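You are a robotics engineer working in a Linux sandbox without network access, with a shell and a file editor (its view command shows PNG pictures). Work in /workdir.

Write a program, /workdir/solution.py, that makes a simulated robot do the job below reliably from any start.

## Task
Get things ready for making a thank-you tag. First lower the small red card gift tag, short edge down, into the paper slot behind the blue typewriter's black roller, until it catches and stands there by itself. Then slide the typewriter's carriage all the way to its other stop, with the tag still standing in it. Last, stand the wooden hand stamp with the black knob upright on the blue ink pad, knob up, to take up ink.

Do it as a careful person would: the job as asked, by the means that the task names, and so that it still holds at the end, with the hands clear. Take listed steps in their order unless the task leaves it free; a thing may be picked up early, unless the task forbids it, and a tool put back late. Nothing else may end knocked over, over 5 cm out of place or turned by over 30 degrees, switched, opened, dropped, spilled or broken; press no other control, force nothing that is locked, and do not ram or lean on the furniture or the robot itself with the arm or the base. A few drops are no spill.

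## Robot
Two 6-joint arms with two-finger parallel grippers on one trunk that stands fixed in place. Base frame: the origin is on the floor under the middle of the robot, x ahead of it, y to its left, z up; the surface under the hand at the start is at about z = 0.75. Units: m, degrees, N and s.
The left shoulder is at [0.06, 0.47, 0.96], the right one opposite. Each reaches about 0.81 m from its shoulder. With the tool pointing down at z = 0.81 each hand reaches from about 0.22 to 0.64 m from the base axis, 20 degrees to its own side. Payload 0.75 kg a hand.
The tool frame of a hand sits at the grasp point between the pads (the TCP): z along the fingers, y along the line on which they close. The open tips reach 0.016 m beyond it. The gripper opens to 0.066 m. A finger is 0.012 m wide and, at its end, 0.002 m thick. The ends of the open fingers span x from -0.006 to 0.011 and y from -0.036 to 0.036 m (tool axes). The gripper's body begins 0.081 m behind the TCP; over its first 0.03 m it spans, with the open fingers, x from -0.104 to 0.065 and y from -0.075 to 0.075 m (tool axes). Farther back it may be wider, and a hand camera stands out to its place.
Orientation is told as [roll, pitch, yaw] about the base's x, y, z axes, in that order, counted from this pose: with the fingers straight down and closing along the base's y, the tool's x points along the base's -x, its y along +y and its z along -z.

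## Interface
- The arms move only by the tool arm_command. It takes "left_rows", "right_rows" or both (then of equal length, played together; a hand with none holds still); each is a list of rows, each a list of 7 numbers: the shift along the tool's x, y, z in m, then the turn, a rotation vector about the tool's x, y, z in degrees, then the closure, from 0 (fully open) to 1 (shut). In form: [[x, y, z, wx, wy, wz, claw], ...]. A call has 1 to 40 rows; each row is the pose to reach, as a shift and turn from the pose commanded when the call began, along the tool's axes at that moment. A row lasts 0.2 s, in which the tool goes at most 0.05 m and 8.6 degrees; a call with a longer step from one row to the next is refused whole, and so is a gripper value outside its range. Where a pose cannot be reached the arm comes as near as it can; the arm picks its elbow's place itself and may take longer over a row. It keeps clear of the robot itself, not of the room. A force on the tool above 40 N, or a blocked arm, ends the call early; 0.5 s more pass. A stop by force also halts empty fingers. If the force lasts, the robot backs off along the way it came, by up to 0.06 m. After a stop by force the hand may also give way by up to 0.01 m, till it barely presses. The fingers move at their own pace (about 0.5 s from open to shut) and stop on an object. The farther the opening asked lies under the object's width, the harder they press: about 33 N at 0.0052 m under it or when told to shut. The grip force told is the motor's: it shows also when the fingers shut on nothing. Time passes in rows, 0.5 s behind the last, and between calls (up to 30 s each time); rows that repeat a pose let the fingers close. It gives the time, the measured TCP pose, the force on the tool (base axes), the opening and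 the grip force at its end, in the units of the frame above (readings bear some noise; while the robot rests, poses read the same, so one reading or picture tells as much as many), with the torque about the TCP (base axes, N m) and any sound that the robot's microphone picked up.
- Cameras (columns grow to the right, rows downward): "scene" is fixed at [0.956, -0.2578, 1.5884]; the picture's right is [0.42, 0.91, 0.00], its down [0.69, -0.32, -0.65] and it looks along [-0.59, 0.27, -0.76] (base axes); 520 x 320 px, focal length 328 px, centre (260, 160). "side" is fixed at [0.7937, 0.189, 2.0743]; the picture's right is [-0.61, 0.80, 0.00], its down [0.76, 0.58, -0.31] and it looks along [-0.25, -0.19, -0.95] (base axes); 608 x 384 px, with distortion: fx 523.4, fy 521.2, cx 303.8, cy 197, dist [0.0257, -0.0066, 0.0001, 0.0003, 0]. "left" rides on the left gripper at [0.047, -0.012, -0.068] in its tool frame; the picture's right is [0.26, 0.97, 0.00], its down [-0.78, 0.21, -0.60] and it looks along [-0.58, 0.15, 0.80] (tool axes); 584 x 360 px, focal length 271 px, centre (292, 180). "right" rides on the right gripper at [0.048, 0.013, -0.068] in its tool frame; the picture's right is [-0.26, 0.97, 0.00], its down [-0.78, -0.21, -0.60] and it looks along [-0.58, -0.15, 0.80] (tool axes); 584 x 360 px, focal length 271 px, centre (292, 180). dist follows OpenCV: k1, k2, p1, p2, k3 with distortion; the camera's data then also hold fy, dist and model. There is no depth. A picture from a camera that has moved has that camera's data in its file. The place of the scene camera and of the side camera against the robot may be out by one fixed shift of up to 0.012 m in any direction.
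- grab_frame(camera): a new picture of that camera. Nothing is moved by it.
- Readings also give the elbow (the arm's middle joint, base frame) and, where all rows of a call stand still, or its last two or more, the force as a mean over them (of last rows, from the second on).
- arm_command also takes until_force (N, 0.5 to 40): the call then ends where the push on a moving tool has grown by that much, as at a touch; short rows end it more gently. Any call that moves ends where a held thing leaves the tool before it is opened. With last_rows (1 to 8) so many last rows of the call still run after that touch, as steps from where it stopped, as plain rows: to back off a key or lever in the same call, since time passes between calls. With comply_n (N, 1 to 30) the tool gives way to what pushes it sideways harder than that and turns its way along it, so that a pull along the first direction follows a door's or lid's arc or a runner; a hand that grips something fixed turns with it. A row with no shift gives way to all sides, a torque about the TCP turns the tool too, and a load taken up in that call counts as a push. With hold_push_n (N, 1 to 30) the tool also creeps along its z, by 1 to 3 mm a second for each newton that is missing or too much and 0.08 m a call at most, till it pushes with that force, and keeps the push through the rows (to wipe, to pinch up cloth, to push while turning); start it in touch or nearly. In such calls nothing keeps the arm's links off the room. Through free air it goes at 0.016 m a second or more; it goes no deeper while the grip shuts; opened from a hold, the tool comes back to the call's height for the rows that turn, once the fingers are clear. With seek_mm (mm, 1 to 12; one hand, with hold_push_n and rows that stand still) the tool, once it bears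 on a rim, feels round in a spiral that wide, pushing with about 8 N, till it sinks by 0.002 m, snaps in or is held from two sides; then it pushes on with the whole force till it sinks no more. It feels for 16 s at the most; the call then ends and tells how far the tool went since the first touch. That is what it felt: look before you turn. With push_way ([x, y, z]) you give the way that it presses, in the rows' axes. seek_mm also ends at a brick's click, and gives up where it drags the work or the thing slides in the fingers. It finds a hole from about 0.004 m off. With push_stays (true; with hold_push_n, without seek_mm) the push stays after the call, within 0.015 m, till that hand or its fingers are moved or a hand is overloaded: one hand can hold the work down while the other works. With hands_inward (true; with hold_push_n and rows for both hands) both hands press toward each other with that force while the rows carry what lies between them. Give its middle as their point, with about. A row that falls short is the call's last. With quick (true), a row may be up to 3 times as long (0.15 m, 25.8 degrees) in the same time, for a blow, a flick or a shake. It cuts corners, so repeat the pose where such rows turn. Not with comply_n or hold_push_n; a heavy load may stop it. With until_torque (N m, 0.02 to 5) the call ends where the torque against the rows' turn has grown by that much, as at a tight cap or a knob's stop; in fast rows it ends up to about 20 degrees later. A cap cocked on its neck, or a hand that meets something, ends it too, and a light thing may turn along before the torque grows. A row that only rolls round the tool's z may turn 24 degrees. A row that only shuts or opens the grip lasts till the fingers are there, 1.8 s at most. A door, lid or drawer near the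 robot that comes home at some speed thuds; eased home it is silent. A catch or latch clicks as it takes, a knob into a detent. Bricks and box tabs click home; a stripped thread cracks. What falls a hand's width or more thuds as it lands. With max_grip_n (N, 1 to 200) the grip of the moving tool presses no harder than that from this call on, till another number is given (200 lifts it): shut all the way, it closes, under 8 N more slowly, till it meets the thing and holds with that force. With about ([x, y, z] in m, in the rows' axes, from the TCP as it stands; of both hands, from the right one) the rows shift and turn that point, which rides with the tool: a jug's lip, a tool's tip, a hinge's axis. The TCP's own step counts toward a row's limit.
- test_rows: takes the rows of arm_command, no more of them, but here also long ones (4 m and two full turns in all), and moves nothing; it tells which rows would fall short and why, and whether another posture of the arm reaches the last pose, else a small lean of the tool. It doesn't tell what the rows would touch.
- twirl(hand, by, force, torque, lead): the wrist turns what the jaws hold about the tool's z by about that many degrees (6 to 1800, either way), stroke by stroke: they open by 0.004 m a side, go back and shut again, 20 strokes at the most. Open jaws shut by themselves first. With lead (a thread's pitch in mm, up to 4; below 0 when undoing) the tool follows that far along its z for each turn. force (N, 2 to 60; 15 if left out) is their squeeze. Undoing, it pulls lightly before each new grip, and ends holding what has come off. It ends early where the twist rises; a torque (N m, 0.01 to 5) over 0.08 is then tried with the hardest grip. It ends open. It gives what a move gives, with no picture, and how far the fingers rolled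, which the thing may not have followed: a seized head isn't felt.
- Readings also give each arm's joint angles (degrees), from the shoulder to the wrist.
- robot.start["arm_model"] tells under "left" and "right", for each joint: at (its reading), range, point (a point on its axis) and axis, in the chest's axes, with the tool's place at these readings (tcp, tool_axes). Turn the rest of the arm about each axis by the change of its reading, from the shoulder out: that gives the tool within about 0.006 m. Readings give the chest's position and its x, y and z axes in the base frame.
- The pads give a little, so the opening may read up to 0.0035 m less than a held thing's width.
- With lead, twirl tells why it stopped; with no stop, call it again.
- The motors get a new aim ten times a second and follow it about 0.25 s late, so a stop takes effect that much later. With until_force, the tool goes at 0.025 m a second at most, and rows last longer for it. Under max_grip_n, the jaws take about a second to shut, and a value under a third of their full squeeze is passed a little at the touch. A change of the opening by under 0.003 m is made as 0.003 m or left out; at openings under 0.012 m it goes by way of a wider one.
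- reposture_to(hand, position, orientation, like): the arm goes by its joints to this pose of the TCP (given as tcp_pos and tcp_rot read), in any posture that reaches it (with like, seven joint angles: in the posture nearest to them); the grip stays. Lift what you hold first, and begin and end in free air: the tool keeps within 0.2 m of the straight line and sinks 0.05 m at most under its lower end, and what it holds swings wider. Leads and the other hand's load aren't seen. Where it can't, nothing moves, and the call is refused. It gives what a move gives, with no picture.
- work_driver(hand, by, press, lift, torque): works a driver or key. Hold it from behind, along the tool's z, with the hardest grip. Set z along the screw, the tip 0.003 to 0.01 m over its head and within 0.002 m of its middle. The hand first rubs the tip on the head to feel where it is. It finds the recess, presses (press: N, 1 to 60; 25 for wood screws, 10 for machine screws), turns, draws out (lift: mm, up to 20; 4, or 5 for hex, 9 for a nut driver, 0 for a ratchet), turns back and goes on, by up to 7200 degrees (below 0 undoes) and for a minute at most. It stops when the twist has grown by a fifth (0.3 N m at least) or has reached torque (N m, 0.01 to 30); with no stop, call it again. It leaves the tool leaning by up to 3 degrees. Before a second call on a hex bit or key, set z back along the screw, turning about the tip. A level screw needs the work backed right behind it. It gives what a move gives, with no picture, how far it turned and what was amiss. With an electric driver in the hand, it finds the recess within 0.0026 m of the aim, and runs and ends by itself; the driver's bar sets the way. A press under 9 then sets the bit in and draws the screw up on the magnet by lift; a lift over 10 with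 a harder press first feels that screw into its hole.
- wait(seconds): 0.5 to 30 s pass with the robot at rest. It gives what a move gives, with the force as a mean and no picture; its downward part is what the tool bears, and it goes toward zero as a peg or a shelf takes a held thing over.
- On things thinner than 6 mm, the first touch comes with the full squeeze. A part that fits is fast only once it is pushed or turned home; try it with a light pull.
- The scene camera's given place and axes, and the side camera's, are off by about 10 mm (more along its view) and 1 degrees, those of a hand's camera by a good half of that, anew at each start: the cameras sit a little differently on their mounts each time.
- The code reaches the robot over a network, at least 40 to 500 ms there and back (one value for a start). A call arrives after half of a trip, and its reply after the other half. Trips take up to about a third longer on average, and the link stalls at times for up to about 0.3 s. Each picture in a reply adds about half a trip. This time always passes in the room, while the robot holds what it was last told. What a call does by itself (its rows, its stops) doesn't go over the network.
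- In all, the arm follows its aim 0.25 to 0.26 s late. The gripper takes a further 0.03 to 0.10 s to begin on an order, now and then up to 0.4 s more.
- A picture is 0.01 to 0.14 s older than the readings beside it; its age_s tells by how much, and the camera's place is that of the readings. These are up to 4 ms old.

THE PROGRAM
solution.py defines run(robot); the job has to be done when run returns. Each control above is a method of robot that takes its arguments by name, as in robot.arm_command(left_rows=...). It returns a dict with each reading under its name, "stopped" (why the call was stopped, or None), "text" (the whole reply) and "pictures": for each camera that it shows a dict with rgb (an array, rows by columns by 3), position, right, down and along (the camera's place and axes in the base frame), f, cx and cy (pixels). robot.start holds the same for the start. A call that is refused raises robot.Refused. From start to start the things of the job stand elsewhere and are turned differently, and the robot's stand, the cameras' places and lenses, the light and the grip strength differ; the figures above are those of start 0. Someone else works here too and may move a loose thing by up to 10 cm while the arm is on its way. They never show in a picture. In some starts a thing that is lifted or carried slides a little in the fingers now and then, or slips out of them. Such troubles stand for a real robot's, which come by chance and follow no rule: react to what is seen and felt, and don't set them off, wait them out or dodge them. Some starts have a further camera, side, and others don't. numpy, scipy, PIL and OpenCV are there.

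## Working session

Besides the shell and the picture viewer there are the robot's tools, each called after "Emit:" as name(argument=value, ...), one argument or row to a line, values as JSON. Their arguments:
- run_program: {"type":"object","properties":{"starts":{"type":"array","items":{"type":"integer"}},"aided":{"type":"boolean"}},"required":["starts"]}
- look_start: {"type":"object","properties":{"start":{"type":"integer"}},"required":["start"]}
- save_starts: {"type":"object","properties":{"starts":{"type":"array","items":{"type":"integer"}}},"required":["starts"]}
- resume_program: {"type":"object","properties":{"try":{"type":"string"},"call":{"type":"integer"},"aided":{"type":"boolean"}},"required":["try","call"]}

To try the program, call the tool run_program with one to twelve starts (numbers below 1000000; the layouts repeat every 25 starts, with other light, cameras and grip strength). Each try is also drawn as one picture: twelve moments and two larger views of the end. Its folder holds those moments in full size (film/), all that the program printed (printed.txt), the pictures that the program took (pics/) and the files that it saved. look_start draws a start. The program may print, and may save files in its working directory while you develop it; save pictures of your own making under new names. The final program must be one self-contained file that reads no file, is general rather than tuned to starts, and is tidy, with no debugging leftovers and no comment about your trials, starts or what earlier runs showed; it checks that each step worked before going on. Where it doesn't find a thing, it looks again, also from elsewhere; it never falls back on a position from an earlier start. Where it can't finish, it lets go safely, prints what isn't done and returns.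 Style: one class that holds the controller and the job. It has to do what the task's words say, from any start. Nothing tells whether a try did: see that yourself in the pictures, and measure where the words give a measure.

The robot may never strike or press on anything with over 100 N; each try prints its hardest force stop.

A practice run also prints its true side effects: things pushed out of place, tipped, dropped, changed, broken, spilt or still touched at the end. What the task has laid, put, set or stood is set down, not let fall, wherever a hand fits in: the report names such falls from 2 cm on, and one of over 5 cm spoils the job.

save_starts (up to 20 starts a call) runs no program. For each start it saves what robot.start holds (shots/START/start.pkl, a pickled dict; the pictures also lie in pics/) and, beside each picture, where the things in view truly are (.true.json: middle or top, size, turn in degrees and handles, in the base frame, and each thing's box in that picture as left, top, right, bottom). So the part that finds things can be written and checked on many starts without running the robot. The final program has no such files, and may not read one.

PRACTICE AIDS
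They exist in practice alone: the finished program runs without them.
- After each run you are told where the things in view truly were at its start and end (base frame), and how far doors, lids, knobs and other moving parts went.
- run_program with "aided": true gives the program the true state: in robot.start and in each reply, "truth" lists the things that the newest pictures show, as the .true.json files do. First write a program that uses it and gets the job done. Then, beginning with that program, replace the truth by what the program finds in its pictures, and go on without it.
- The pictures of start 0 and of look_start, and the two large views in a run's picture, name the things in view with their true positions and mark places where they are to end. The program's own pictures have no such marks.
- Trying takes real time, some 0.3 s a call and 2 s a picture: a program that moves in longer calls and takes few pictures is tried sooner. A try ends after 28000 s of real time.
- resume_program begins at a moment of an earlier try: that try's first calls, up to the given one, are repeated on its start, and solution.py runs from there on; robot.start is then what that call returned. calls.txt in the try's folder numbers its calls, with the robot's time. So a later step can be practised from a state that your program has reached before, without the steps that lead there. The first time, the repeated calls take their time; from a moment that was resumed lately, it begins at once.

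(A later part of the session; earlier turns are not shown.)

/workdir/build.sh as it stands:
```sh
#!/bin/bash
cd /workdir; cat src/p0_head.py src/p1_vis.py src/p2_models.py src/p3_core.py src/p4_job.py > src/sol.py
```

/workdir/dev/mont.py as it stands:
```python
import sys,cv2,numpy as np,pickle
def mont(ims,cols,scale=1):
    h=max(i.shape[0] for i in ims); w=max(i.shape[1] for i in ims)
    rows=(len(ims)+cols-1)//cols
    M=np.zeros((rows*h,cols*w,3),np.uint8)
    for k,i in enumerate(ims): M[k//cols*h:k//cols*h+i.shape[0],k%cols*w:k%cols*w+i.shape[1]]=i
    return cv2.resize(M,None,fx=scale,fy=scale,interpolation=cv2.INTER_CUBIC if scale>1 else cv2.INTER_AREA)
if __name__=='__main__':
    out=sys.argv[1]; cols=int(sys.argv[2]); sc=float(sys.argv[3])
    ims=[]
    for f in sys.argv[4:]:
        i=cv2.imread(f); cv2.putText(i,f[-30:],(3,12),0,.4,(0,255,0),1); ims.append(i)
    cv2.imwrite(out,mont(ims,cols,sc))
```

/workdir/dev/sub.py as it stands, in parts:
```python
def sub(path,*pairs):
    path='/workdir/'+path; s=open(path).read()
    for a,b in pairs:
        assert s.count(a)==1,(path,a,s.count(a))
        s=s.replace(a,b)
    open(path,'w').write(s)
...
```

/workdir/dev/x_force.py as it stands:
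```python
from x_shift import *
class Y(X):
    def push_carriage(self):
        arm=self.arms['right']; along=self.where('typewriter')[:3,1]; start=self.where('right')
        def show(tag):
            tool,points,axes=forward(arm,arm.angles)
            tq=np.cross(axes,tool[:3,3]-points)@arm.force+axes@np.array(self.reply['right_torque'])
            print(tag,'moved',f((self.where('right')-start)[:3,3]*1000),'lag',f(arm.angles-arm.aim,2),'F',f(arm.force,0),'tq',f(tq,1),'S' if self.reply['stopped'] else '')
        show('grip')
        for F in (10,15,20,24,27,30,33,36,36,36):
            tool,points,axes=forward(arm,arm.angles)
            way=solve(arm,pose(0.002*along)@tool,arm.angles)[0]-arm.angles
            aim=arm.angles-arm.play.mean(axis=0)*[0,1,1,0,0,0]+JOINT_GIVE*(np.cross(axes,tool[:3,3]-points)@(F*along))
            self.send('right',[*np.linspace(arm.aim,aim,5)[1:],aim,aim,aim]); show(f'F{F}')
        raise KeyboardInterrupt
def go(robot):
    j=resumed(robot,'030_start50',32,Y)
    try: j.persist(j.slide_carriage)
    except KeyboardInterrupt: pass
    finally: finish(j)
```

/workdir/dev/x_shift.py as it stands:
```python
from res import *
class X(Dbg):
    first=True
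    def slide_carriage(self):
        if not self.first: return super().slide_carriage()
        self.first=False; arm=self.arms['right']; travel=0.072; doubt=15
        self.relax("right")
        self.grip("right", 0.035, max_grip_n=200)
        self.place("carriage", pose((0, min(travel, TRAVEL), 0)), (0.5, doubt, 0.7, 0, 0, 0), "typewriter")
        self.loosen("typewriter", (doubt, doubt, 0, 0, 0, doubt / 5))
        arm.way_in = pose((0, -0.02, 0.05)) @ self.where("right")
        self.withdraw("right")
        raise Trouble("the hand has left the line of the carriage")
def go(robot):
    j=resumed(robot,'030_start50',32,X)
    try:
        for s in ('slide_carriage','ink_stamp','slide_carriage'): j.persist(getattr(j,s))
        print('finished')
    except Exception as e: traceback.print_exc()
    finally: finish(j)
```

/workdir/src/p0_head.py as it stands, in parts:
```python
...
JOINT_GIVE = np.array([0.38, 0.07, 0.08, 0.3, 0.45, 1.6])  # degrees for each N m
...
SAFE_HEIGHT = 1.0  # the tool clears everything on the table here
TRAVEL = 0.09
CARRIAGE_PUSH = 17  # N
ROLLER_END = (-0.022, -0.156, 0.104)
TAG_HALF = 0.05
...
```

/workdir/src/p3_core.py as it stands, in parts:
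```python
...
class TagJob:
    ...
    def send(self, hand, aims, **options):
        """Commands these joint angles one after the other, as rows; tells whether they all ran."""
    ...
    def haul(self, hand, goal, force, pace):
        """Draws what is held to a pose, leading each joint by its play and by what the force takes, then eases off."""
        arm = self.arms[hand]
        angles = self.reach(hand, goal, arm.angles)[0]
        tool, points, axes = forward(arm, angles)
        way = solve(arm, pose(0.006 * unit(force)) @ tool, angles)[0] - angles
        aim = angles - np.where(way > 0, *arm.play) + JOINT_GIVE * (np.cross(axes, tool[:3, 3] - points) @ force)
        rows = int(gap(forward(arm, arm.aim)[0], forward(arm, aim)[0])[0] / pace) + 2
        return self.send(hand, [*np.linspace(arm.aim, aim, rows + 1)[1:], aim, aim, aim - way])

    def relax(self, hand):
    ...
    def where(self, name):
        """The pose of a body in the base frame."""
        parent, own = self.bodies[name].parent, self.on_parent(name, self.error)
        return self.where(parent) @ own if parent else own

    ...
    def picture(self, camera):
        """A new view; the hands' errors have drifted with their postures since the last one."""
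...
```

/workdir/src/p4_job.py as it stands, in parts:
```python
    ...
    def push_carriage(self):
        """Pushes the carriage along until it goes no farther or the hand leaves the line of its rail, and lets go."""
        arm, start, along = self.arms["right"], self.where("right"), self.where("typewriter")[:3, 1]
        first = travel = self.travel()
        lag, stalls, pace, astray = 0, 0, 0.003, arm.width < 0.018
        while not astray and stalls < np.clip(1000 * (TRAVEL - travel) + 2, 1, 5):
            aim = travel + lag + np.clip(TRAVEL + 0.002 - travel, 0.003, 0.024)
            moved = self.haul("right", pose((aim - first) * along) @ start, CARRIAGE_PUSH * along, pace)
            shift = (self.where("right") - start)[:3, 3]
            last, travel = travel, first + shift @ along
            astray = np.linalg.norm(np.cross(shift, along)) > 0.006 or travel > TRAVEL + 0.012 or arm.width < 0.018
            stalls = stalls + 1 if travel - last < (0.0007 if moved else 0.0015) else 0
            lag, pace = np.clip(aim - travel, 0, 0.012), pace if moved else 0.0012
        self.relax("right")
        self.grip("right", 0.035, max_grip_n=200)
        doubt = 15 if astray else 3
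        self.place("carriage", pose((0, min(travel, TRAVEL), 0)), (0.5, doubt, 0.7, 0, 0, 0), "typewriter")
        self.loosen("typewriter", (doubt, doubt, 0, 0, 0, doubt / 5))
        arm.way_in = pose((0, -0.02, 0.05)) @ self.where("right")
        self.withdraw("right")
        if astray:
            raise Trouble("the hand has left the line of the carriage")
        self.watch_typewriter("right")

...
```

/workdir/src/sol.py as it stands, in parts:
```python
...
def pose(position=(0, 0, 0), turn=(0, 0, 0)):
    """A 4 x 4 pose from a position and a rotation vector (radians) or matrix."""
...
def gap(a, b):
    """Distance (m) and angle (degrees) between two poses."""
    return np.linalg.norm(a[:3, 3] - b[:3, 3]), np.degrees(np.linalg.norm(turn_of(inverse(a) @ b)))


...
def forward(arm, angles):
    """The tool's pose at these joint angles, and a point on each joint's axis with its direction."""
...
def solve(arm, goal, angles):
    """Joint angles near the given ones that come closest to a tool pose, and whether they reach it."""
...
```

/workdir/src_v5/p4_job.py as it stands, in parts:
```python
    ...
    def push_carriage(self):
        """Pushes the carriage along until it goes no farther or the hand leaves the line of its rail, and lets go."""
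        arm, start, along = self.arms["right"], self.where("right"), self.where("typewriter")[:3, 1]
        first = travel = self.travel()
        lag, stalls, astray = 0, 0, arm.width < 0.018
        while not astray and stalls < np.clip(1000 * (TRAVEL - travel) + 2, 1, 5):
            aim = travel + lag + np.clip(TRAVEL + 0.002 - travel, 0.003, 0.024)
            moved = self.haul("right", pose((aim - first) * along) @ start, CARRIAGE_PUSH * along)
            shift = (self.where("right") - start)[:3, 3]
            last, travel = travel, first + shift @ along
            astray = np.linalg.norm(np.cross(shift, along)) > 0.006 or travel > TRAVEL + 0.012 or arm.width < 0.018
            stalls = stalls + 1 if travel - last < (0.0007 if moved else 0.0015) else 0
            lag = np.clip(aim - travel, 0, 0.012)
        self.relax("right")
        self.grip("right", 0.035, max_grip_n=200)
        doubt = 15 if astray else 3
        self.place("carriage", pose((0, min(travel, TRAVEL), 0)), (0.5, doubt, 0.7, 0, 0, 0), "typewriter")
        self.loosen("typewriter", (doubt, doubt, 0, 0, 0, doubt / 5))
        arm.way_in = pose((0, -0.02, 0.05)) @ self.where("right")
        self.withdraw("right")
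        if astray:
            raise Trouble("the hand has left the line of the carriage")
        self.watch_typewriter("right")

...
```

```bash
cd /workdir && python - <<'EOF'
s=open('dev/x_force.py').read()
a=s.index("        for F in (10"); b=s.index("        raise KeyboardInterrupt")
s=s[:a]+'''        for F,step in [(17,0)]+[(17,k) for k in (2,4,6,8,10,12,14,16,18,20)]+[(24,k) for k in (0,4,6,8,10,12,14,16)]:
            tool,points,axes=forward(arm,arm.angles)
            way=solve(arm,pose(step/1000*along)@tool,arm.angles)[0]-arm.angles
            way[0]=0
            aim=arm.angles+way-arm.play.mean(axis=0)*[0,1,1,0,0,0]+JOINT_GIVE*(np.cross(axes,tool[:3,3]-points)@(F*along))
            self.send('right',[*np.linspace(arm.aim,aim,5)[1:],aim,aim,aim]); show(f'F{F} {step}')
            if (self.where('right')-start)[1,3]>0.025: break
        self.picture('right'); self.picture('scene'); self.picture('side')
'''+s[b:]
open('dev/x_force.py','w').write(s)
EOF
```

```text
(no output)
```

Emit:
resume_program(
  try="030_start50",
  call=79,
)

```text
start 50: the program ran to its end; ended at 238 s after 37 calls; force stops 12, the hardest at 40 N; side effects: typewriter carriage is still touched; typewriter carriage was not taken as far as it goes; picture: runs/053_start50/film.png
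truly, at the start (base frame, m): gift tag middle [0.58, -0.33, 0.819], turned -90.0 degrees; typewriter paper slot top [0.536, -0.05, 0.833], turned -90.0 degrees; typewriter carriage middle [0.519, -0.048, 0.846], slid to 0.0 (shut 0.0, open 0.09); thanks stamp middle [0.274, 0.17, 0.784], turned 156.0 degrees; blue ink pad middle [0.665, 0.217, 0.757], turned 18.0 degrees; digit 8 key middle [0.378, -0.095, 0.819], slid to -0.0 (shut 0.0, open 0.009); digit 9 key middle [0.378, -0.117, 0.819], slid to -0.0 (shut 0.0, open 0.009); digit 7 key middle [0.378, -0.072, 0.819], slid to -0.0 (shut 0.0, open 0.009); letter i key middle [0.357, -0.106, 0.81], slid to -0.0 (shut 0.0, open 0.009); digit 0 key middle [0.378, -0.14, 0.819], slid to -0.0 (shut 0.0, open 0.009); letter u key middle [0.357, -0.084, 0.81], slid to -0.0 (shut 0.0, open 0.009); letter o key middle [0.357, -0.129, 0.81], slid to -0.0 (shut 0.0, open 0.009); digit 6 key middle [0.378, -0.05, 0.819], slid to -0.0 (shut 0.0, open 0.009); letter y key middle [0.357, -0.061, 0.81], slid to -0.0 (shut 0.0, open 0.009); letter p key middle [0.357, -0.151, 0.81], slid to -0.0 (shut 0.0, open 0.009); letter j key middle [0.336, -0.095, 0.801], slid to -0.0 (shut 0.0, open 0.009)
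truly, at the end (base frame, m): gift tag middle [0.515, 0.027, 0.883], turned -88.0 degrees; typewriter paper slot top [0.518, 0.037, 0.833], turned -88.0 degrees; typewriter carriage middle [0.501, 0.039, 0.846], slid to 0.0692 (shut 0.0, open 0.09); thanks stamp middle [0.274, 0.17, 0.784], turned 156.0 degrees; blue ink pad middle [0.665, 0.217, 0.757], turned 18.0 degrees; typewriter middle [0.4, -0.036, 0.796], turned -88.0 degrees; digit 0 key middle [0.366, -0.128, 0.819], slid to -0.0 (shut 0.0, open 0.009); digit 9 key middle [0.366, -0.105, 0.819], slid to -0.0 (shut 0.0, open 0.009); digit 8 key middle [0.365, -0.083, 0.819], slid to -0.0 (shut 0.0, open 0.009); digit 7 key middle [0.364, -0.06, 0.819], slid to -0.0 (shut 0.0, open 0.009); letter o key middle [0.345, -0.117, 0.81], slid to -0.0 (shut 0.0, open 0.009); letter p key middle [0.346, -0.14, 0.81], slid to -0.0 (shut 0.0, open 0.009); digit 6 key middle [0.363, -0.038, 0.819], slid to -0.0 (shut 0.0, open 0.009); letter i key middle [0.344, -0.095, 0.81], slid to -0.0 (shut 0.0, open 0.009); letter u key middle [0.343, -0.072, 0.81], slid to -0.0 (shut 0.0, open 0.009); digit 5 key middle [0.362, -0.015, 0.819], slid to -0.0 (shut 0.0, open 0.009)
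truly, parts that move: typewriter carriage slides from 0 (shut) to 90 (open) mm: 0 at the start, 0 to 69.2 on the way, 69.2 at the end; digit 8 key slides from 0 (shut) to 9 (open) mm: -0 at the start, -0 to -0 on the way, -0 at the end; digit 9 key slides from 0 (shut) to 9 (open) mm: -0 at the start, -0 to -0 on the way, -0 at the end; digit 7 key slides from 0 (shut) to 9 (open) mm: -0 at the start, -0 to -0 on the way, -0 at the end; letter i key slides from 0 (shut) to 9 (open) mm: -0 at the start, -0 to -0 on the way, -0 at the end; digit 0 key slides from 0 (shut) to 9 (open) mm: -0 at the start, -0 to -0 on the way, -0 at the end; letter u key slides from 0 (shut) to 9 (open) mm: -0 at the start, -0 to -0 on the way, -0 at the end; letter o key slides from 0 (shut) to 9 (open) mm: -0 at the start, -0 to -0 on the way, -0 at the end
 1.9   0.1 
F17 0 moved  -0.1   0.5   0.2 lag -2.81  0.89  0.41 -0.79 -0.24  0.33 F     3   -17     3 tq  -8.4  -1.0   0.7  -1.1  -0.9   0.1 
F17 2 moved  -0.2   0.6   0.1 lag -2.84  0.72  0.81 -0.55 -0.29 -0.16 F     0   -18     4 tq  -8.2  -1.4   1.3  -1.2  -0.5   0.2 
F17 4 moved  -0.1   0.7   0.0 lag -2.82  0.59  0.98 -0.66 -0.21 -0.28 F   -15   -24     4 tq  -6.1  -0.0   6.0  -2.0   1.5   0.2 
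F17 6 moved  -0.0   0.8   0.1 lag -2.78  0.44  1.20 -0.75 -0.15 -0.40 F   -12   -25     6 tq  -7.1  -1.0   5.0  -1.9   1.4   0.1 
F17 8 moved   0.1   1.0   0.1 lag -2.72  0.35  1.19 -1.33  0.15 -0.10 F   -20   -28     6 tq  -6.3  -0.6   7.1  -2.3   2.3   0.1 
F17 10 moved  -0.1   1.5   0.3 lag -2.61  0.13  1.51 -1.38  0.10 -0.16 F   -20   -28     7 tq  -6.1  -0.7   7.3  -2.3   2.7   0.1 
F17 12 moved  -0.1   1.8   0.4 lag  0.00  0.00  0.00  0.00  0.00  0.00 F     4     1     3 tq  -1.3  -2.2  -2.4   0.3  -1.2   0.0 S
F17 14 moved  -0.0   2.5   0.5 lag  0.00  0.00  0.00  0.00  0.00  0.00 F     4     1     2 tq  -1.4  -1.8  -2.2   0.2  -1.4  -0.0 S
F17 16 moved   0.4   3.0   0.7 lag  0.00  0.00  0.00  0.00  0.00  0.00 F     8     2     2 tq  -1.8  -2.1  -3.4   0.4  -1.6  -0.0 S
F17 18 moved   0.9   4.4   0.9 lag  0.00  0.00  0.00  0.00  0.00  0.00 F     6     3     1 tq  -1.0  -1.7  -2.8   0.3  -1.6  -0.0 S
F17 20 moved   1.6   5.8   1.2 lag  0.00  0.00  0.00  0.00  0.00  0.00 F    10     4     3 tq  -1.4  -3.0  -4.5   0.6  -2.1  -0.0 S
F24 0 moved   1.3   6.3   1.4 lag -3.82  0.73  0.72 -1.60 -0.38  0.65 F    10   -18    -4 tq -11.4   2.2   1.3  -2.1  -1.7   0.3 
F24 4 moved   1.2   6.6   1.5 lag -3.76  0.44  1.19 -1.76 -0.30  0.51 F     0   -23    -2 tq -10.7   2.3   4.1  -2.5  -0.1   0.4 
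F24 6 moved   1.4   7.3   1.4 lag -3.70  0.44  1.16 -2.03  0.01  0.49 F     2   -23    -2 tq -11.0   2.6   4.1  -2.6   0.2   0.3 
F24 8 moved   1.2  10.0   1.5 lag -3.50  0.23  1.63 -1.60 -0.44  0.10 F   -14   -30    -2 tq  -9.0   4.0   9.3  -3.1   2.8   0.3 
F24 10 moved   1.0  11.0   1.6 lag -3.62  0.09  1.74 -1.98  0.18  0.15 F   -15   -33    -2 tq  -9.4   4.4  10.2  -3.4   3.7   0.3 
F24 12 moved   1.0  12.4   1.7 lag  0.00  0.00  0.00  0.00  0.00  0.00 F     5     3     1 tq  -0.3  -1.2  -2.2   0.2  -1.3   0.0 S
F24 14 moved   1.1  14.3   1.9 lag  0.00  0.00  0.00  0.00  0.00  0.00 F     7     5     2 tq  -0.5  -2.1  -3.5   0.3  -2.0  -0.0 S
F24 16 moved   1.4  15.8   2.1 lag  0.00  0.00  0.00  0.00  0.00  0.00 F     8     4     2 tq  -1.1  -2.2  -3.6   0.2  -2.2  -0.0 S
```

```bash
cd /workdir && ls runs/053_start50 runs/053_start50/pics | tr '\n' ' '; python dev/mont.py /tmp/m.png 2 1 runs/053_start50/v04.jpg runs/053_start50/v05.jpg runs/053_start50/v06.jpg runs/053_start50/v07.jpg
```

```text
runs/053_start50: calls.txt film film.png log.txt pics printed.txt solution.py v01.jpg v02.jpg v03.jpg v04.jpg v05.jpg v06.jpg v07.jpg views.pkl  runs/053_start50/pics: 112_scene.json 112_scene.png 113_side.json 113_side.png 116_right.json 116_right.png 119_right.json 119_right.png 144_right.json 144_right.png 145_scene.json 145_scene.png 146_side.json 146_side.png 
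```

View /tmp/m.png

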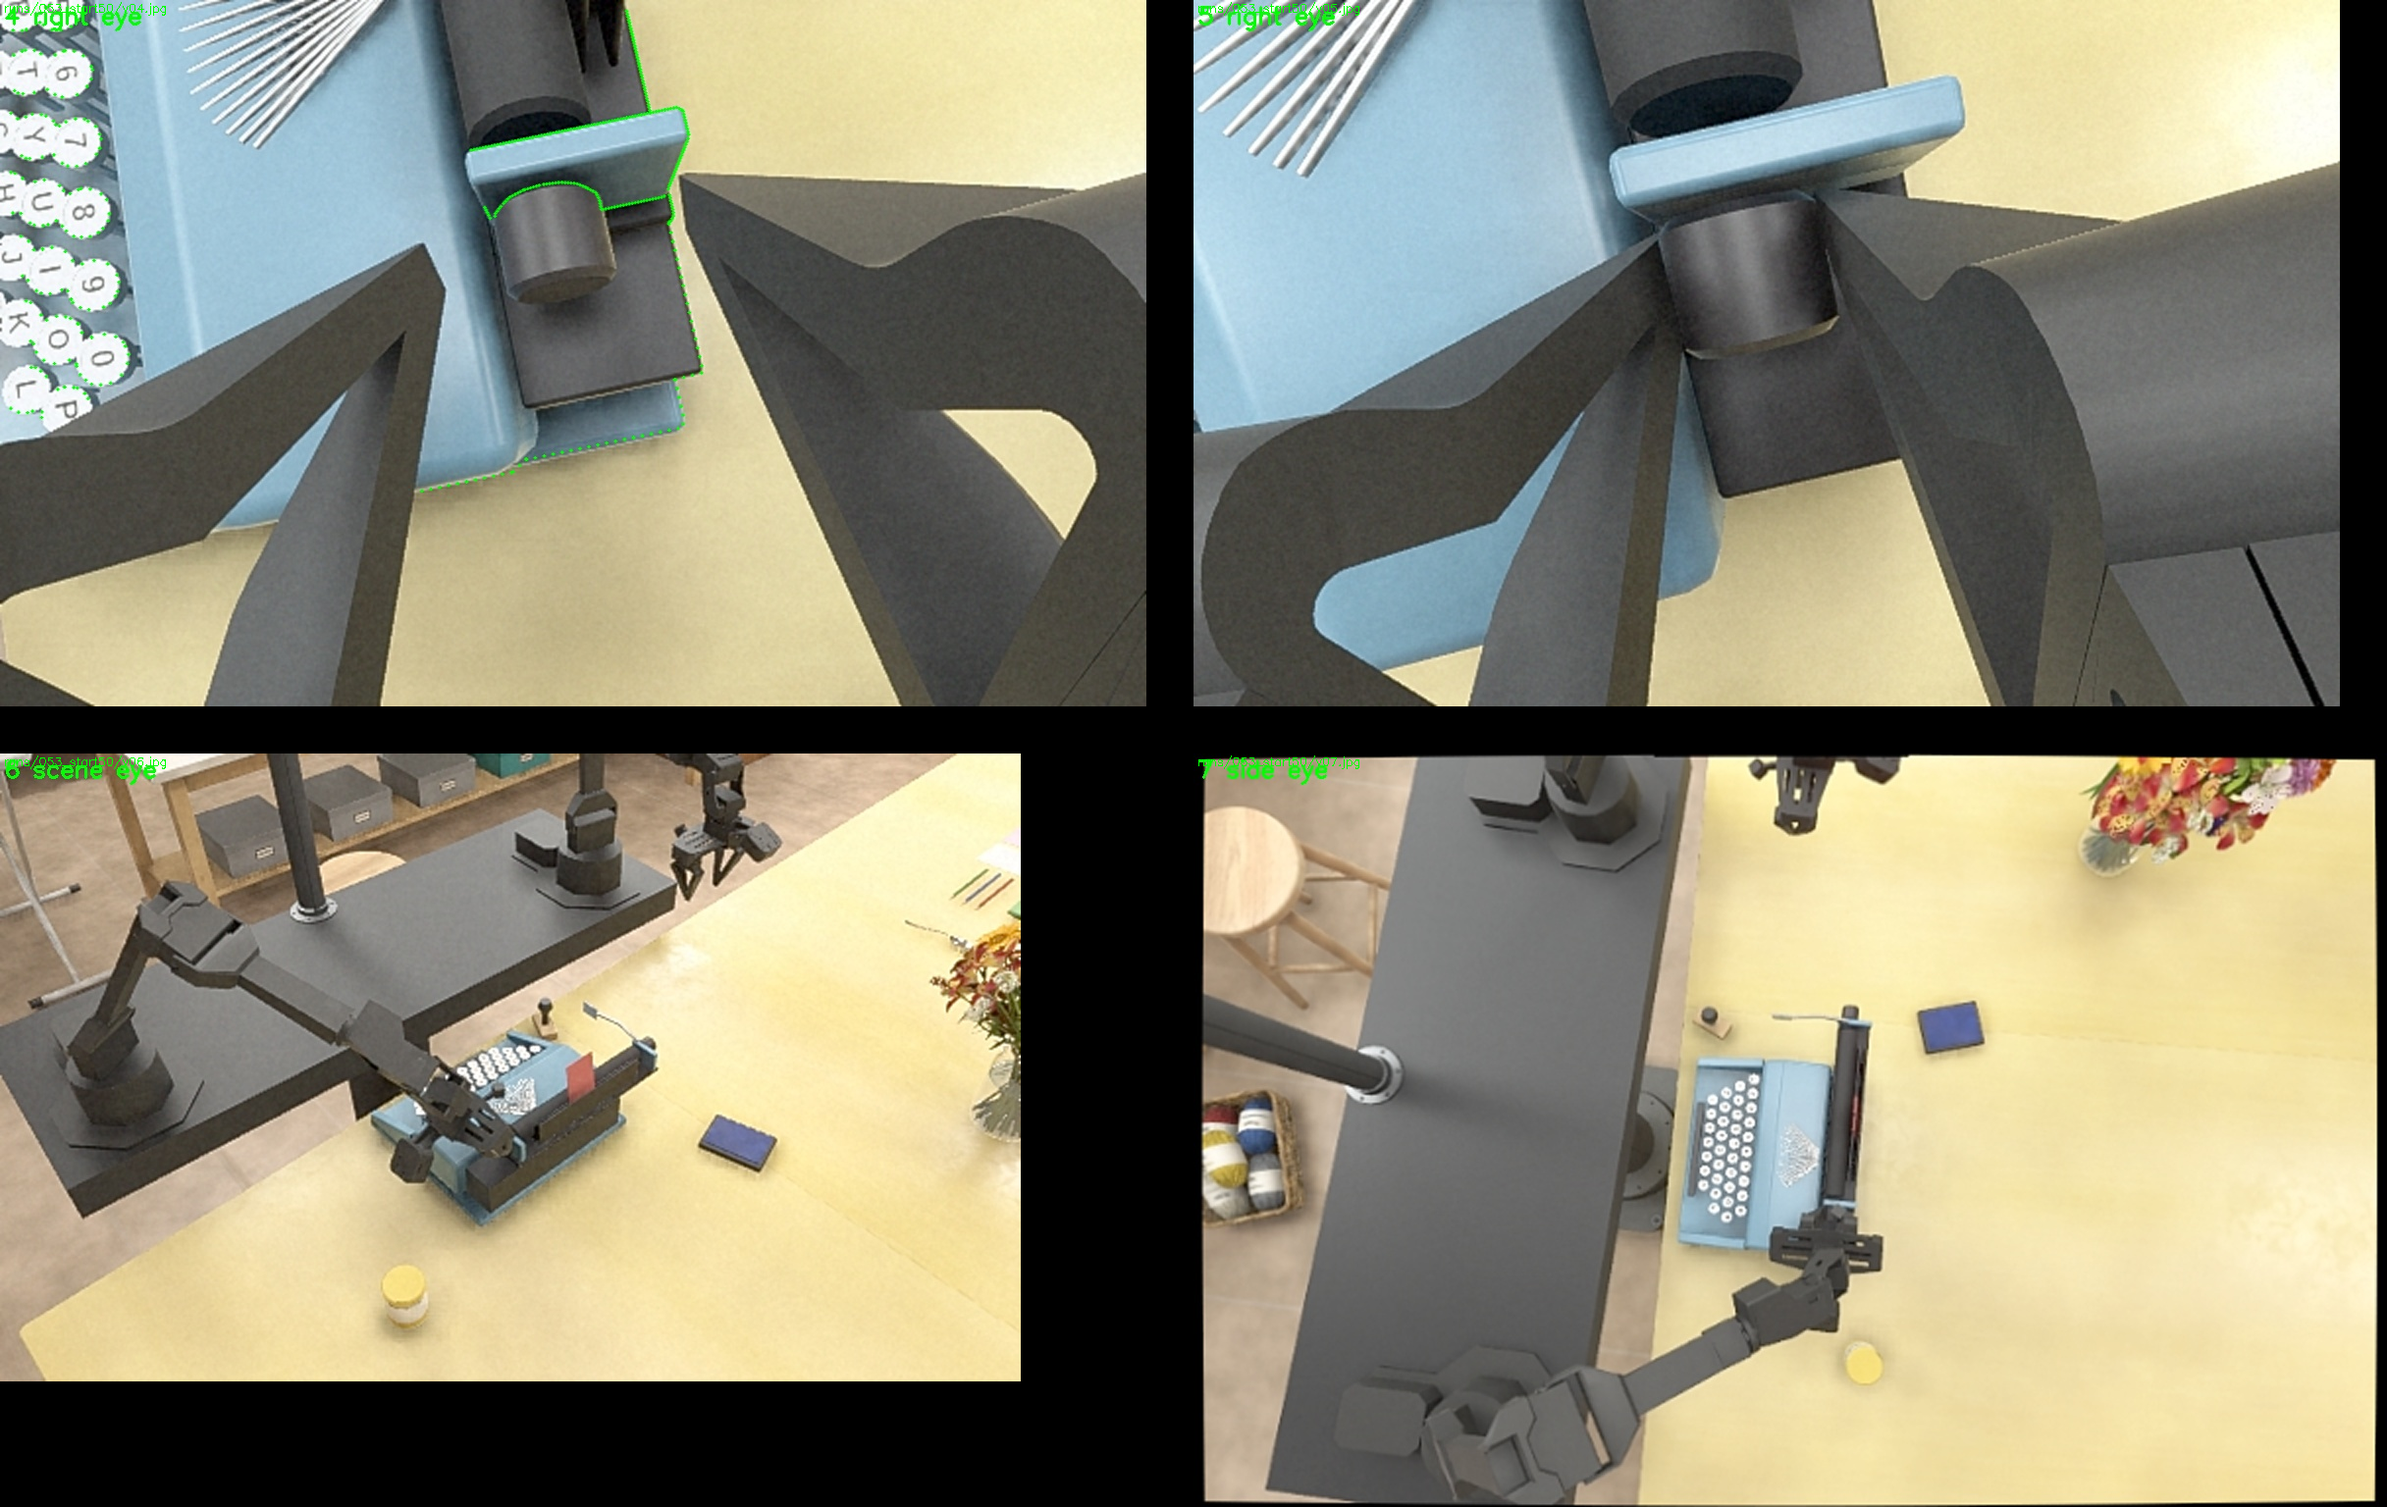

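View /workdir/runs/053_start50/film.png

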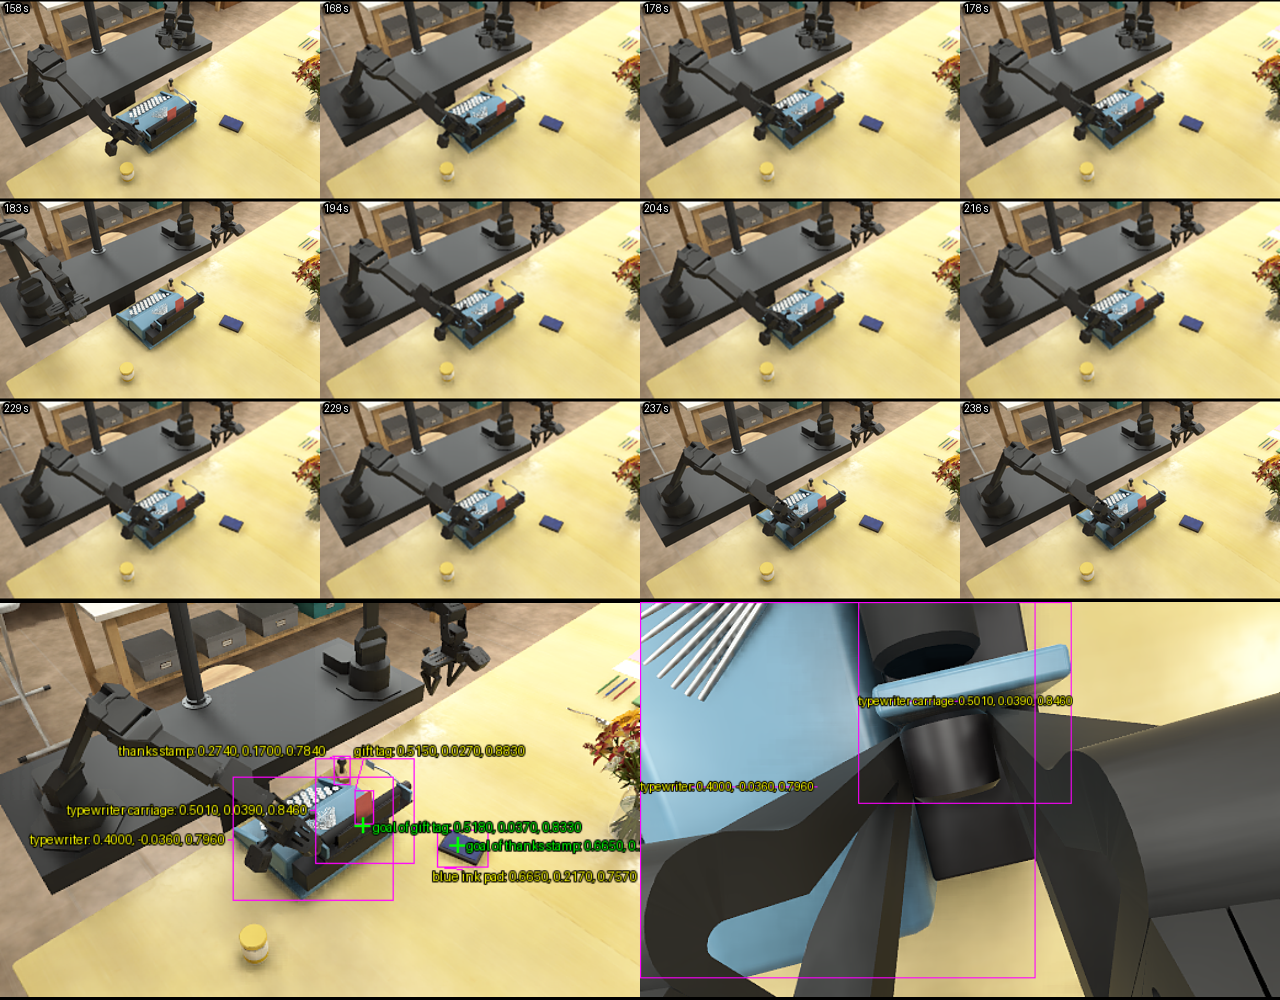

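```bash
cd /workdir && python - <<'EOF'
s=open('dev/x_force.py').read()
a=s.index("        for F,step in"); b=s.index("\n",a)
s=s[:a]+"        for F,step in [(30,k) for k in (0,2,4,5,6,7,8)]+[(36,k) for k in (2,3,4,5,6,7)]+[(42,k) for k in (0,2,3,4,5)]:"+s[b:]
s=s.replace("        self.picture('right'); self.picture('scene'); self.picture('side')\n","")
open('dev/x_force.py','w').write(s)
EOF
```

```text
(no output)
```

Emit:
resume_program(
  try="030_start50",
  call=79,
)

```text
start 50: the program ran to its end; ended at 236 s after 33 calls; force stops 5, the hardest at 40 N; side effects: typewriter carriage is still touched; typewriter carriage was not taken as far as it goes; picture: runs/054_start50/film.png
truly, at the start (base frame, m): gift tag middle [0.58, -0.33, 0.819], turned -90.0 degrees; typewriter paper slot top [0.536, -0.05, 0.833], turned -90.0 degrees; typewriter carriage middle [0.519, -0.048, 0.846], slid to 0.0 (shut 0.0, open 0.09); thanks stamp middle [0.274, 0.17, 0.784], turned 156.0 degrees; blue ink pad middle [0.665, 0.217, 0.757], turned 18.0 degrees; digit 8 key middle [0.378, -0.095, 0.819], slid to -0.0 (shut 0.0, open 0.009); digit 9 key middle [0.378, -0.117, 0.819], slid to -0.0 (shut 0.0, open 0.009); digit 7 key middle [0.378, -0.072, 0.819], slid to -0.0 (shut 0.0, open 0.009); letter i key middle [0.357, -0.106, 0.81], slid to -0.0 (shut 0.0, open 0.009); digit 0 key middle [0.378, -0.14, 0.819], slid to -0.0 (shut 0.0, open 0.009); letter u key middle [0.357, -0.084, 0.81], slid to -0.0 (shut 0.0, open 0.009); letter o key middle [0.357, -0.129, 0.81], slid to -0.0 (shut 0.0, open 0.009); digit 6 key middle [0.378, -0.05, 0.819], slid to -0.0 (shut 0.0, open 0.009); letter y key middle [0.357, -0.061, 0.81], slid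 to -0.0 (shut 0.0, open 0.009); letter p key middle [0.357, -0.151, 0.81], slid to -0.0 (shut 0.0, open 0.009); letter j key middle [0.336, -0.095, 0.801], slid to -0.0 (shut 0.0, open 0.009)
truly, at the end (base frame, m): gift tag middle [0.514, 0.017, 0.883], turned -88.0 degrees; typewriter paper slot top [0.518, 0.028, 0.833], turned -88.0 degrees; typewriter carriage middle [0.501, 0.029, 0.846], slid to 0.0616 (shut 0.0, open 0.09); thanks stamp middle [0.274, 0.17, 0.784], turned 156.0 degrees; blue ink pad middle [0.665, 0.217, 0.757], turned 18.0 degrees; typewriter middle [0.399, -0.037, 0.796], turned -88.0 degrees; digit 0 key middle [0.364, -0.128, 0.819], slid to -0.0 (shut 0.0, open 0.009); digit 9 key middle [0.364, -0.106, 0.819], slid to -0.0 (shut 0.0, open 0.009); digit 8 key middle [0.363, -0.083, 0.819], slid to -0.0 (shut 0.0, open 0.009); digit 7 key middle [0.362, -0.061, 0.819], slid to -0.0 (shut 0.0, open 0.009); letter p key middle [0.344, -0.14, 0.81], slid to -0.0 (shut 0.0, open 0.009); letter o key middle [0.343, -0.117, 0.81], slid to -0.0 (shut 0.0, open 0.009); letter i key middle [0.342, -0.095, 0.81], slid to -0.0 (shut 0.0, open 0.009); digit 6 key middle [0.362, -0.038, 0.819], slid to -0.0 (shut 0.0, open 0.009); letter u key middle [0.342, -0.072, 0.81], slid to -0.0 (shut 0.0, open 0.009); digit 5 key middle [0.361, -0.016, 0.819], slid to -0.0 (shut 0.0, open 0.009)
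truly, parts that move: typewriter carriage slides from 0 (shut) to 90 (open) mm: 0 at the start, 0 to 61.6 on the way, 61.6 at the end; digit 8 key slides from 0 (shut) to 9 (open) mm: -0 at the start, -0 to -0 on the way, -0 at the end; digit 9 key slides from 0 (shut) to 9 (open) mm: -0 at the start, -0 to -0 on the way, -0 at the end; digit 7 key slides from 0 (shut) to 9 (open) mm: -0 at the start, -0 to -0 on the way, -0 at the end; letter i key slides from 0 (shut) to 9 (open) mm: -0 at the start, -0 to -0 on the way, -0 at the end; digit 0 key slides from 0 (shut) to 9 (open) mm: -0 at the start, -0 to -0 on the way, -0 at the end; letter u key slides from 0 (shut) to 9 (open) mm: -0 at the start, -0 to -0 on the way, -0 at the end; letter o key slides from 0 (shut) to 9 (open) mm: -0 at the start, -0 to -0 on the way, -0 at the end
eft the line of the carriage.
grip moved   0.0   0.0   0.0 lag  0.03  0.37  0.39 -0.76  0.41  0.34 F   -12    -9     6 tq   0.2  -1.8   2.7  -0.4   2.0   0.0 
F30 0 moved  -0.4   0.8   0.3 lag -5.00  1.00  0.42 -0.92 -0.54  0.07 F     1   -26     2 tq -12.6  -0.4   2.3  -2.0  -1.8   0.2 
F30 2 moved  -0.5   0.9   0.3 lag -5.06  0.88  0.66 -0.97 -0.44 -0.20 F    -2   -29     2 tq -12.7  -0.2   3.5  -2.4  -1.2   0.2 
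F30 4 moved  -0.4   1.1   0.3 lag -4.98  0.73  0.82 -1.29 -0.42  0.04 F    -4   -31     3 tq -12.4   0.0   4.4  -2.6  -0.5   0.1 
F30 5 moved  -0.3   1.2   0.4 lag -4.99  0.69  0.89 -1.27 -0.27 -0.17 F    -9   -33     3 tq -12.0   0.2   5.7  -2.8  -0.1   0.1 
F30 6 moved  -0.3   1.5   0.5 lag -4.93  0.56  1.06 -1.37 -0.33 -0.10 F   -12   -34     3 tq -11.4   0.6   6.8  -3.0   0.5   0.2 
F30 7 moved  -0.2   2.1   0.3 lag -4.88  0.60  1.00 -1.57 -0.18 -0.01 F   -11   -34     4 tq -11.6  -0.0   6.2  -2.9   0.7   0.1 
F30 8 moved  -0.5   3.0   0.5 lag -4.85  0.43  1.30 -1.32 -0.21 -0.23 F   -10   -34     3 tq -12.0   0.5   6.4  -3.1   0.5   0.1 
F36 2 moved  -0.5   3.4   0.6 lag -5.97  0.88  0.63 -1.62 -0.43  0.38 F     4   -32     3 tq -15.8  -0.7   2.4  -2.7  -1.8   0.1 
F36 3 moved  -0.7   3.5   0.3 lag -6.05  0.82  0.97 -1.06 -0.45 -0.37 F     5   -32     2 tq -16.1  -0.3   2.5  -2.8  -2.0   0.2 
F36 4 moved  -0.6   3.6   0.4 lag -6.06  0.74  1.02 -1.08 -0.35 -0.44 F    -4   -35     2 tq -14.6   0.3   4.9  -3.1  -0.8   0.2 
F36 5 moved  -0.6   3.8   0.4 lag -5.92  0.67  0.94 -1.85 -0.27  0.31 F   -10   -38     2 tq -13.9   1.1   7.2  -3.5   0.4   0.2 
F36 6 moved  -0.4   4.1   0.7 lag -6.07  0.65  1.15 -1.07 -0.09 -0.64 F     1   -35     4 tq -15.7  -0.5   3.6  -3.1  -0.8   0.1 
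F36 7 moved  -0.4   3.8   0.7 lag  0.00  0.00  0.00  0.00  0.00  0.00 F     2    -0     1 tq  -1.1  -1.3  -1.3   0.0  -1.0  -0.0 S
F42 0 moved  -0.6   4.5   1.0 lag -6.92  0.97  0.58 -1.87 -0.58  0.55 F    11   -32    -5 tq -17.9   3.2   3.2  -3.6  -2.7   0.1 
F42 2 moved  -0.7   4.6   0.9 lag -7.05  0.87  0.94 -1.37 -0.45 -0.10 F     6   -36    -5 tq -18.3   3.9   5.3  -4.0  -1.6   0.2 
F42 3 moved  -0.7   4.7   1.0 lag -7.09  0.85  0.95 -1.35 -0.22 -0.37 F     7   -34    -4 tq -17.7   3.6   4.8  -3.7  -1.7   0.3 
F42 4 moved  -0.7   4.9   0.9 lag -7.05  0.73  1.18 -1.28 -0.37 -0.39 F    -1   -40    -4 tq -17.7   3.9   7.3  -4.3  -0.6   0.2 
F42 5 moved  -0.6   5.2   1.1 lag -7.00  0.67  1.15 -1.61 -0.24 -0.26 F     4   -38    -3 tq -17.9   3.3   5.8  -4.1  -1.0   0.2
```

```bash
cd /workdir && python - <<'EOF'
import glob,numpy as np
res={}
for run in sorted(glob.glob('runs/0[2-4]*')):
    try: L=open(run+'/log.txt').read().split('\n')
    except: continue
    s=int(run.split('start')[1]); Fs=[]; st=0
    H=[l for l in L if l.startswith('r haul')][:3]
    for l in H:
        p=l.split('|'); F=list(map(float,p[4].split()[1:4]))
        if 'stopped' in l: st+=1
        else: Fs.append(F[1])
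    if H: res.setdefault(s,[]).append((run[5:8],round(float(np.mean(Fs))) if Fs else None,st))
for s in sorted(res,key=lambda s:min([r[1] for r in res[s] if r[1] is not None] or [-99])): print(s,s%25,res[s])
EOF
```

```text
18 18 [('024', -32, 2), ('043', -10, 0)]
1 1 [('023', -30, 0), ('044', -13, 0), ('045', -13, 0)]
15 15 [('023', -28, 0), ('043', -13, 0)]
42 17 [('024', -26, 0)]
19 19 [('024', -25, 0)]
20 20 [('023', -22, 0)]
50 0 [('030', -22, 2), ('031', -10, 1), ('033', -14, 0), ('034', -12, 0), ('035', -20, 0), ('037', -9, 0), ('038', -14, 0), ('039', -15, 0), ('040', -19, 0), ('041', -8, 0), ('042', -19, 0), ('044', -12, 0), ('045', -21, 0), ('046', -21, 0), ('047', -21, 0), ('048', None, 3)]
36 11 [('027', -20, 1), ('030', -19, 0), ('043', -11, 0)]
61 11 [('046', -20, 1)]
7 7 [('023', -19, 0)]
23 23 [('024', -19, 0)]
32 7 [('027', -19, 0), ('043', -12, 0), ('044', -12, 0), ('045', -18, 0)]
34 9 [('027', -18, 0), ('043', -14, 0)]
14 14 [('023', -17, 0)]
37 12 [('027', -17, 0), ('043', -12, 0)]
31 6 [('027', -15, 0)]
46 21 [('026', -14, 0)]
26 1 [('027', -14, 0)]
39 14 [('030', -14, 0)]
52 2 [('030', -14, 0)]
53 3 [('030', -14, 0)]
64 14 [('046', -14, 0)]
43 18 [('026', -13, 0)]
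35 10 [('027', -13, 0)]
40 15 [('030', -13, 0)]
29 4 [('027', -12, 0)]
56 6 [('044', -12, 0)]
57 7 [('044', -12, 0)]
27 2 [('027', -11, 0)]
28 3 [('027', -11, 0)]
30 5 [('027', -11, 0)]
55 5 [('030', -7, 0), ('036', -11, 0)]
59 9 [('046', -11, 0)]
60 10 [('046', -11, 0)]
47 22 [('026', -10, 0)]
33 8 [('027', -10, 0)]
45 20 [('026', -9, 0)]
54 4 [('030', -9, 0)]
62 12 [('046', -9, 0)]
63 13 [('046', -8, 0)]
68 18 [('046', -8, 0)]
49 24 [('030', -7, 0)]
51 1 [('030', -7, 0)]
58 8 [('044', 1, 0), ('045', -7, 0)]
```

```bash
cd /workdir && python - <<'EOF'
import sys; sys.path.insert(0,'dev')
from sub import sub
sub('src/p3_core.py',
("""        aim = angles - np.where(way > 0, *arm.play) + JOINT_GIVE * (np.cross(axes, tool[:3, 3] - points) @ force)
        rows = int(gap(forward(arm, arm.aim)[0], forward(arm, aim)[0])[0] / pace) + 2
        return self.send(hand, [*np.linspace(arm.aim, aim, rows + 1)[1:], aim, aim, aim - way])
""","""        lead = JOINT_GIVE * (np.cross(axes, tool[:3, 3] - points) @ force) - np.where(way > 0, *arm.play)
        taut, aim = arm.angles + lead, angles + lead
        strokes = np.linspace(taut, aim, int(gap(arm.read, tool)[0] / pace) + 2)
        return self.send(hand, [*np.linspace(arm.aim, taut, 4)[1:], *strokes, aim, aim, aim - way])
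"""))
sub('src/p4_job.py',("pace if moved else 0.0012","pace"),("0, 0, 0.003, arm.width","0, 0, PACE[0], arm.width"))
s=open('src/p0_head.py').read(); open('src/p0_head.py','w').write(s.replace("TRAVEL = 0.09\n","TRAVEL = 0.09\nPACE = [0.005]\n"))
s=open('dev/x_shift.py').read()
open('dev/x_shift2.py','w').write(s.replace("for s in ('slide_carriage','ink_stamp','slide_carriage')","for s in ('slide_carriage',)").replace("def go(robot):\n","def go(robot):\n    sol.TRIES=2\n"))
EOF
./build.sh && printf "import sys; sys.path.insert(0,'/workdir/dev')\nfrom x_shift2 import go as run, PACE\nPACE[0]=0.003\n" > solution.py && cat solution.py
```

```text
import sys; sys.path.insert(0,'/workdir/dev')
from x_shift2 import go as run, PACE
PACE[0]=0.003
```

Emit:
resume_program(
  try="030_start50",
  call=79,
)

```text
start 50: the program ran to its end; ended at 227 s after 26 calls; force stops 6, the hardest at 40 N; side effects: none; picture: runs/055_start50/film.png
truly, at the start (base frame, m): gift tag middle [0.58, -0.33, 0.819], turned -90.0 degrees; typewriter paper slot top [0.536, -0.05, 0.833], turned -90.0 degrees; typewriter carriage middle [0.519, -0.048, 0.846], slid to 0.0 (shut 0.0, open 0.09); thanks stamp middle [0.274, 0.17, 0.784], turned 156.0 degrees; blue ink pad middle [0.665, 0.217, 0.757], turned 18.0 degrees; digit 8 key middle [0.378, -0.095, 0.819], slid to -0.0 (shut 0.0, open 0.009); digit 9 key middle [0.378, -0.117, 0.819], slid to -0.0 (shut 0.0, open 0.009); digit 7 key middle [0.378, -0.072, 0.819], slid to -0.0 (shut 0.0, open 0.009); letter i key middle [0.357, -0.106, 0.81], slid to -0.0 (shut 0.0, open 0.009); digit 0 key middle [0.378, -0.14, 0.819], slid to -0.0 (shut 0.0, open 0.009); letter u key middle [0.357, -0.084, 0.81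], slid to -0.0 (shut 0.0, open 0.009); letter o key middle [0.357, -0.129, 0.81], slid to -0.0 (shut 0.0, open 0.009); digit 6 key middle [0.378, -0.05, 0.819], slid to -0.0 (shut 0.0, open 0.009); letter y key middle [0.357, -0.061, 0.81], slid to -0.0 (shut 0.0, open 0.009); letter p key middle [0.357, -0.151, 0.81], slid to -0.0 (shut 0.0, open 0.009); letter j key middle [0.336, -0.095, 0.801], slid to -0.0 (shut 0.0, open 0.009)
truly, at the end (base frame, m): gift tag middle [0.513, 0.046, 0.883], turned -88.0 degrees; typewriter paper slot top [0.517, 0.056, 0.833], turned -88.0 degrees; typewriter carriage middle [0.5, 0.058, 0.846], slid to 0.09 (shut 0.0, open 0.09); thanks stamp middle [0.274, 0.17, 0.784], turned 156.0 degrees; blue ink pad middle [0.665, 0.217, 0.757], turned 18.0 degrees; gum arabic pot middle [0.58, -0.33, 0.784], turned -90.0 degrees; letter p key middle [0.344, -0.14, 0.81], slid to -0.0 (shut 0.0, open 0.009); digit 0 key middle [0.364, -0.128, 0.819], slid to -0.0 (shut 0.0, open 0.009); letter l key middle [0.322, -0.129, 0.801], slid to -0.0 (shut 0.0, open 0.009); letter o key middle [0.343, -0.117, 0.81], slid to -0.0 (shut 0.0, open 0.009); digit 9 key middle [0.364, -0.106, 0.819], slid to -0.0 (shut 0.0, open 0.009); letter k key middle [0.322, -0.107, 0.801], slid to -0.0 (shut 0.0, open 0.009); letter i key middle [0.342, -0.095, 0.81], slid to -0.0 (shut 0.0, open 0.009); digit 8 key middle [0.363, -0.083, 0.819], slid to -0.0 (shut 0.0, open 0.009); digit 1 key middle [0.359, 0.074, 0.819], slid to -0.0 (shut 0.0, open 0.009); letter m key middle [0.3, -0.096, 0.792], slid to -0.0 (shut 0.0, open 0.009)
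truly, parts that move: typewriter carriage slides from 0 (shut) to 90 (open) mm: 0 at the start, 0 to 90 on the way, 90 at the end; digit 8 key slides from 0 (shut) to 9 (open) mm: -0 at the start, -0 to -0 on the way, -0 at the end; digit 9 key slides from 0 (shut) to 9 (open) mm: -0 at the start, -0 to -0 on the way, -0 at the end; digit 7 key slides from 0 (shut) to 9 (open) mm: -0 at the start, -0 to -0 on the way, -0 at the end; letter i key slides from 0 (shut) to 9 (open) mm: -0 at the start, -0 to -0 on the way, -0 at the end; digit 0 key slides from 0 (shut) to 9 (open) mm: -0 at the start, -0 to -0 on the way, -0 at the end; letter u key slides from 0 (shut) to 9 (open) mm: -0 at the start, -0 to -0 on the way, -0 at the end; letter o key slides from 0 (shut) to 9 (open) mm: -0 at the start, -0 to -0 on the way, -0 at the end
[slide_carriage pic 0] Setback: the hand has left the line of the carriage.
finished
```

```bash
cd /workdir && grep -E "haul" runs/055_start50/log.txt | cut -c1-200
```

```text
r haul   500  -108   855 | e  -0.1  -4.4   0.2 0.8 | q    28    36    88    53    41    77 | lag -2.60  0.21  0.40 -1.82 -0.05  1.43 | F    -0   -18     9 M -0.20 -0.02 -0.03 t 203 
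r haul   499   -95   855 | e  -0.2  -4.5   0.3 1.0 | q    30    37    86    51    41    80 | lag  0.00  0.00  0.00  0.00  0.00  0.00 | F     1    -2     2 M  0.06 -0.51 -0.39 t 206 stopped in row 13 (
r haul   499   -92   854 | e  -0.1  -7.3   0.3 1.6 | q    30    37    85    50    41    80 | lag  0.00  0.00  0.00  0.00  0.00  0.00 | F     0    -1     2 M  0.00 -0.53 -0.40 t 208 stopped in row 8 (r
```

```bash
cd /workdir && python - <<'EOF'
import sys; sys.path.insert(0,'dev')
from sub import sub
sub('src/p4_job.py',("lag, stalls, pace, astray = 0, 0, PACE[0], arm.width","lag, stalls, astray = 0, 0, arm.width"),
("lag, pace = np.clip(aim - travel, 0, 0.012), pace","lag = np.clip(aim - travel, 0, 0.012)"),
("CARRIAGE_PUSH * along, pace)","CARRIAGE_PUSH * along, 0.003 + 0.002 * stalls)"))
sub('src/p0_head.py',("PACE = [0.005]\n",""))
EOF
./build.sh && printf "import sys; sys.path.insert(0,'/workdir/dev')\nfrom x_shift import go as run\n" > solution.py && cat solution.py
```

```text
import sys; sys.path.insert(0,'/workdir/dev')
from x_shift import go as run
```

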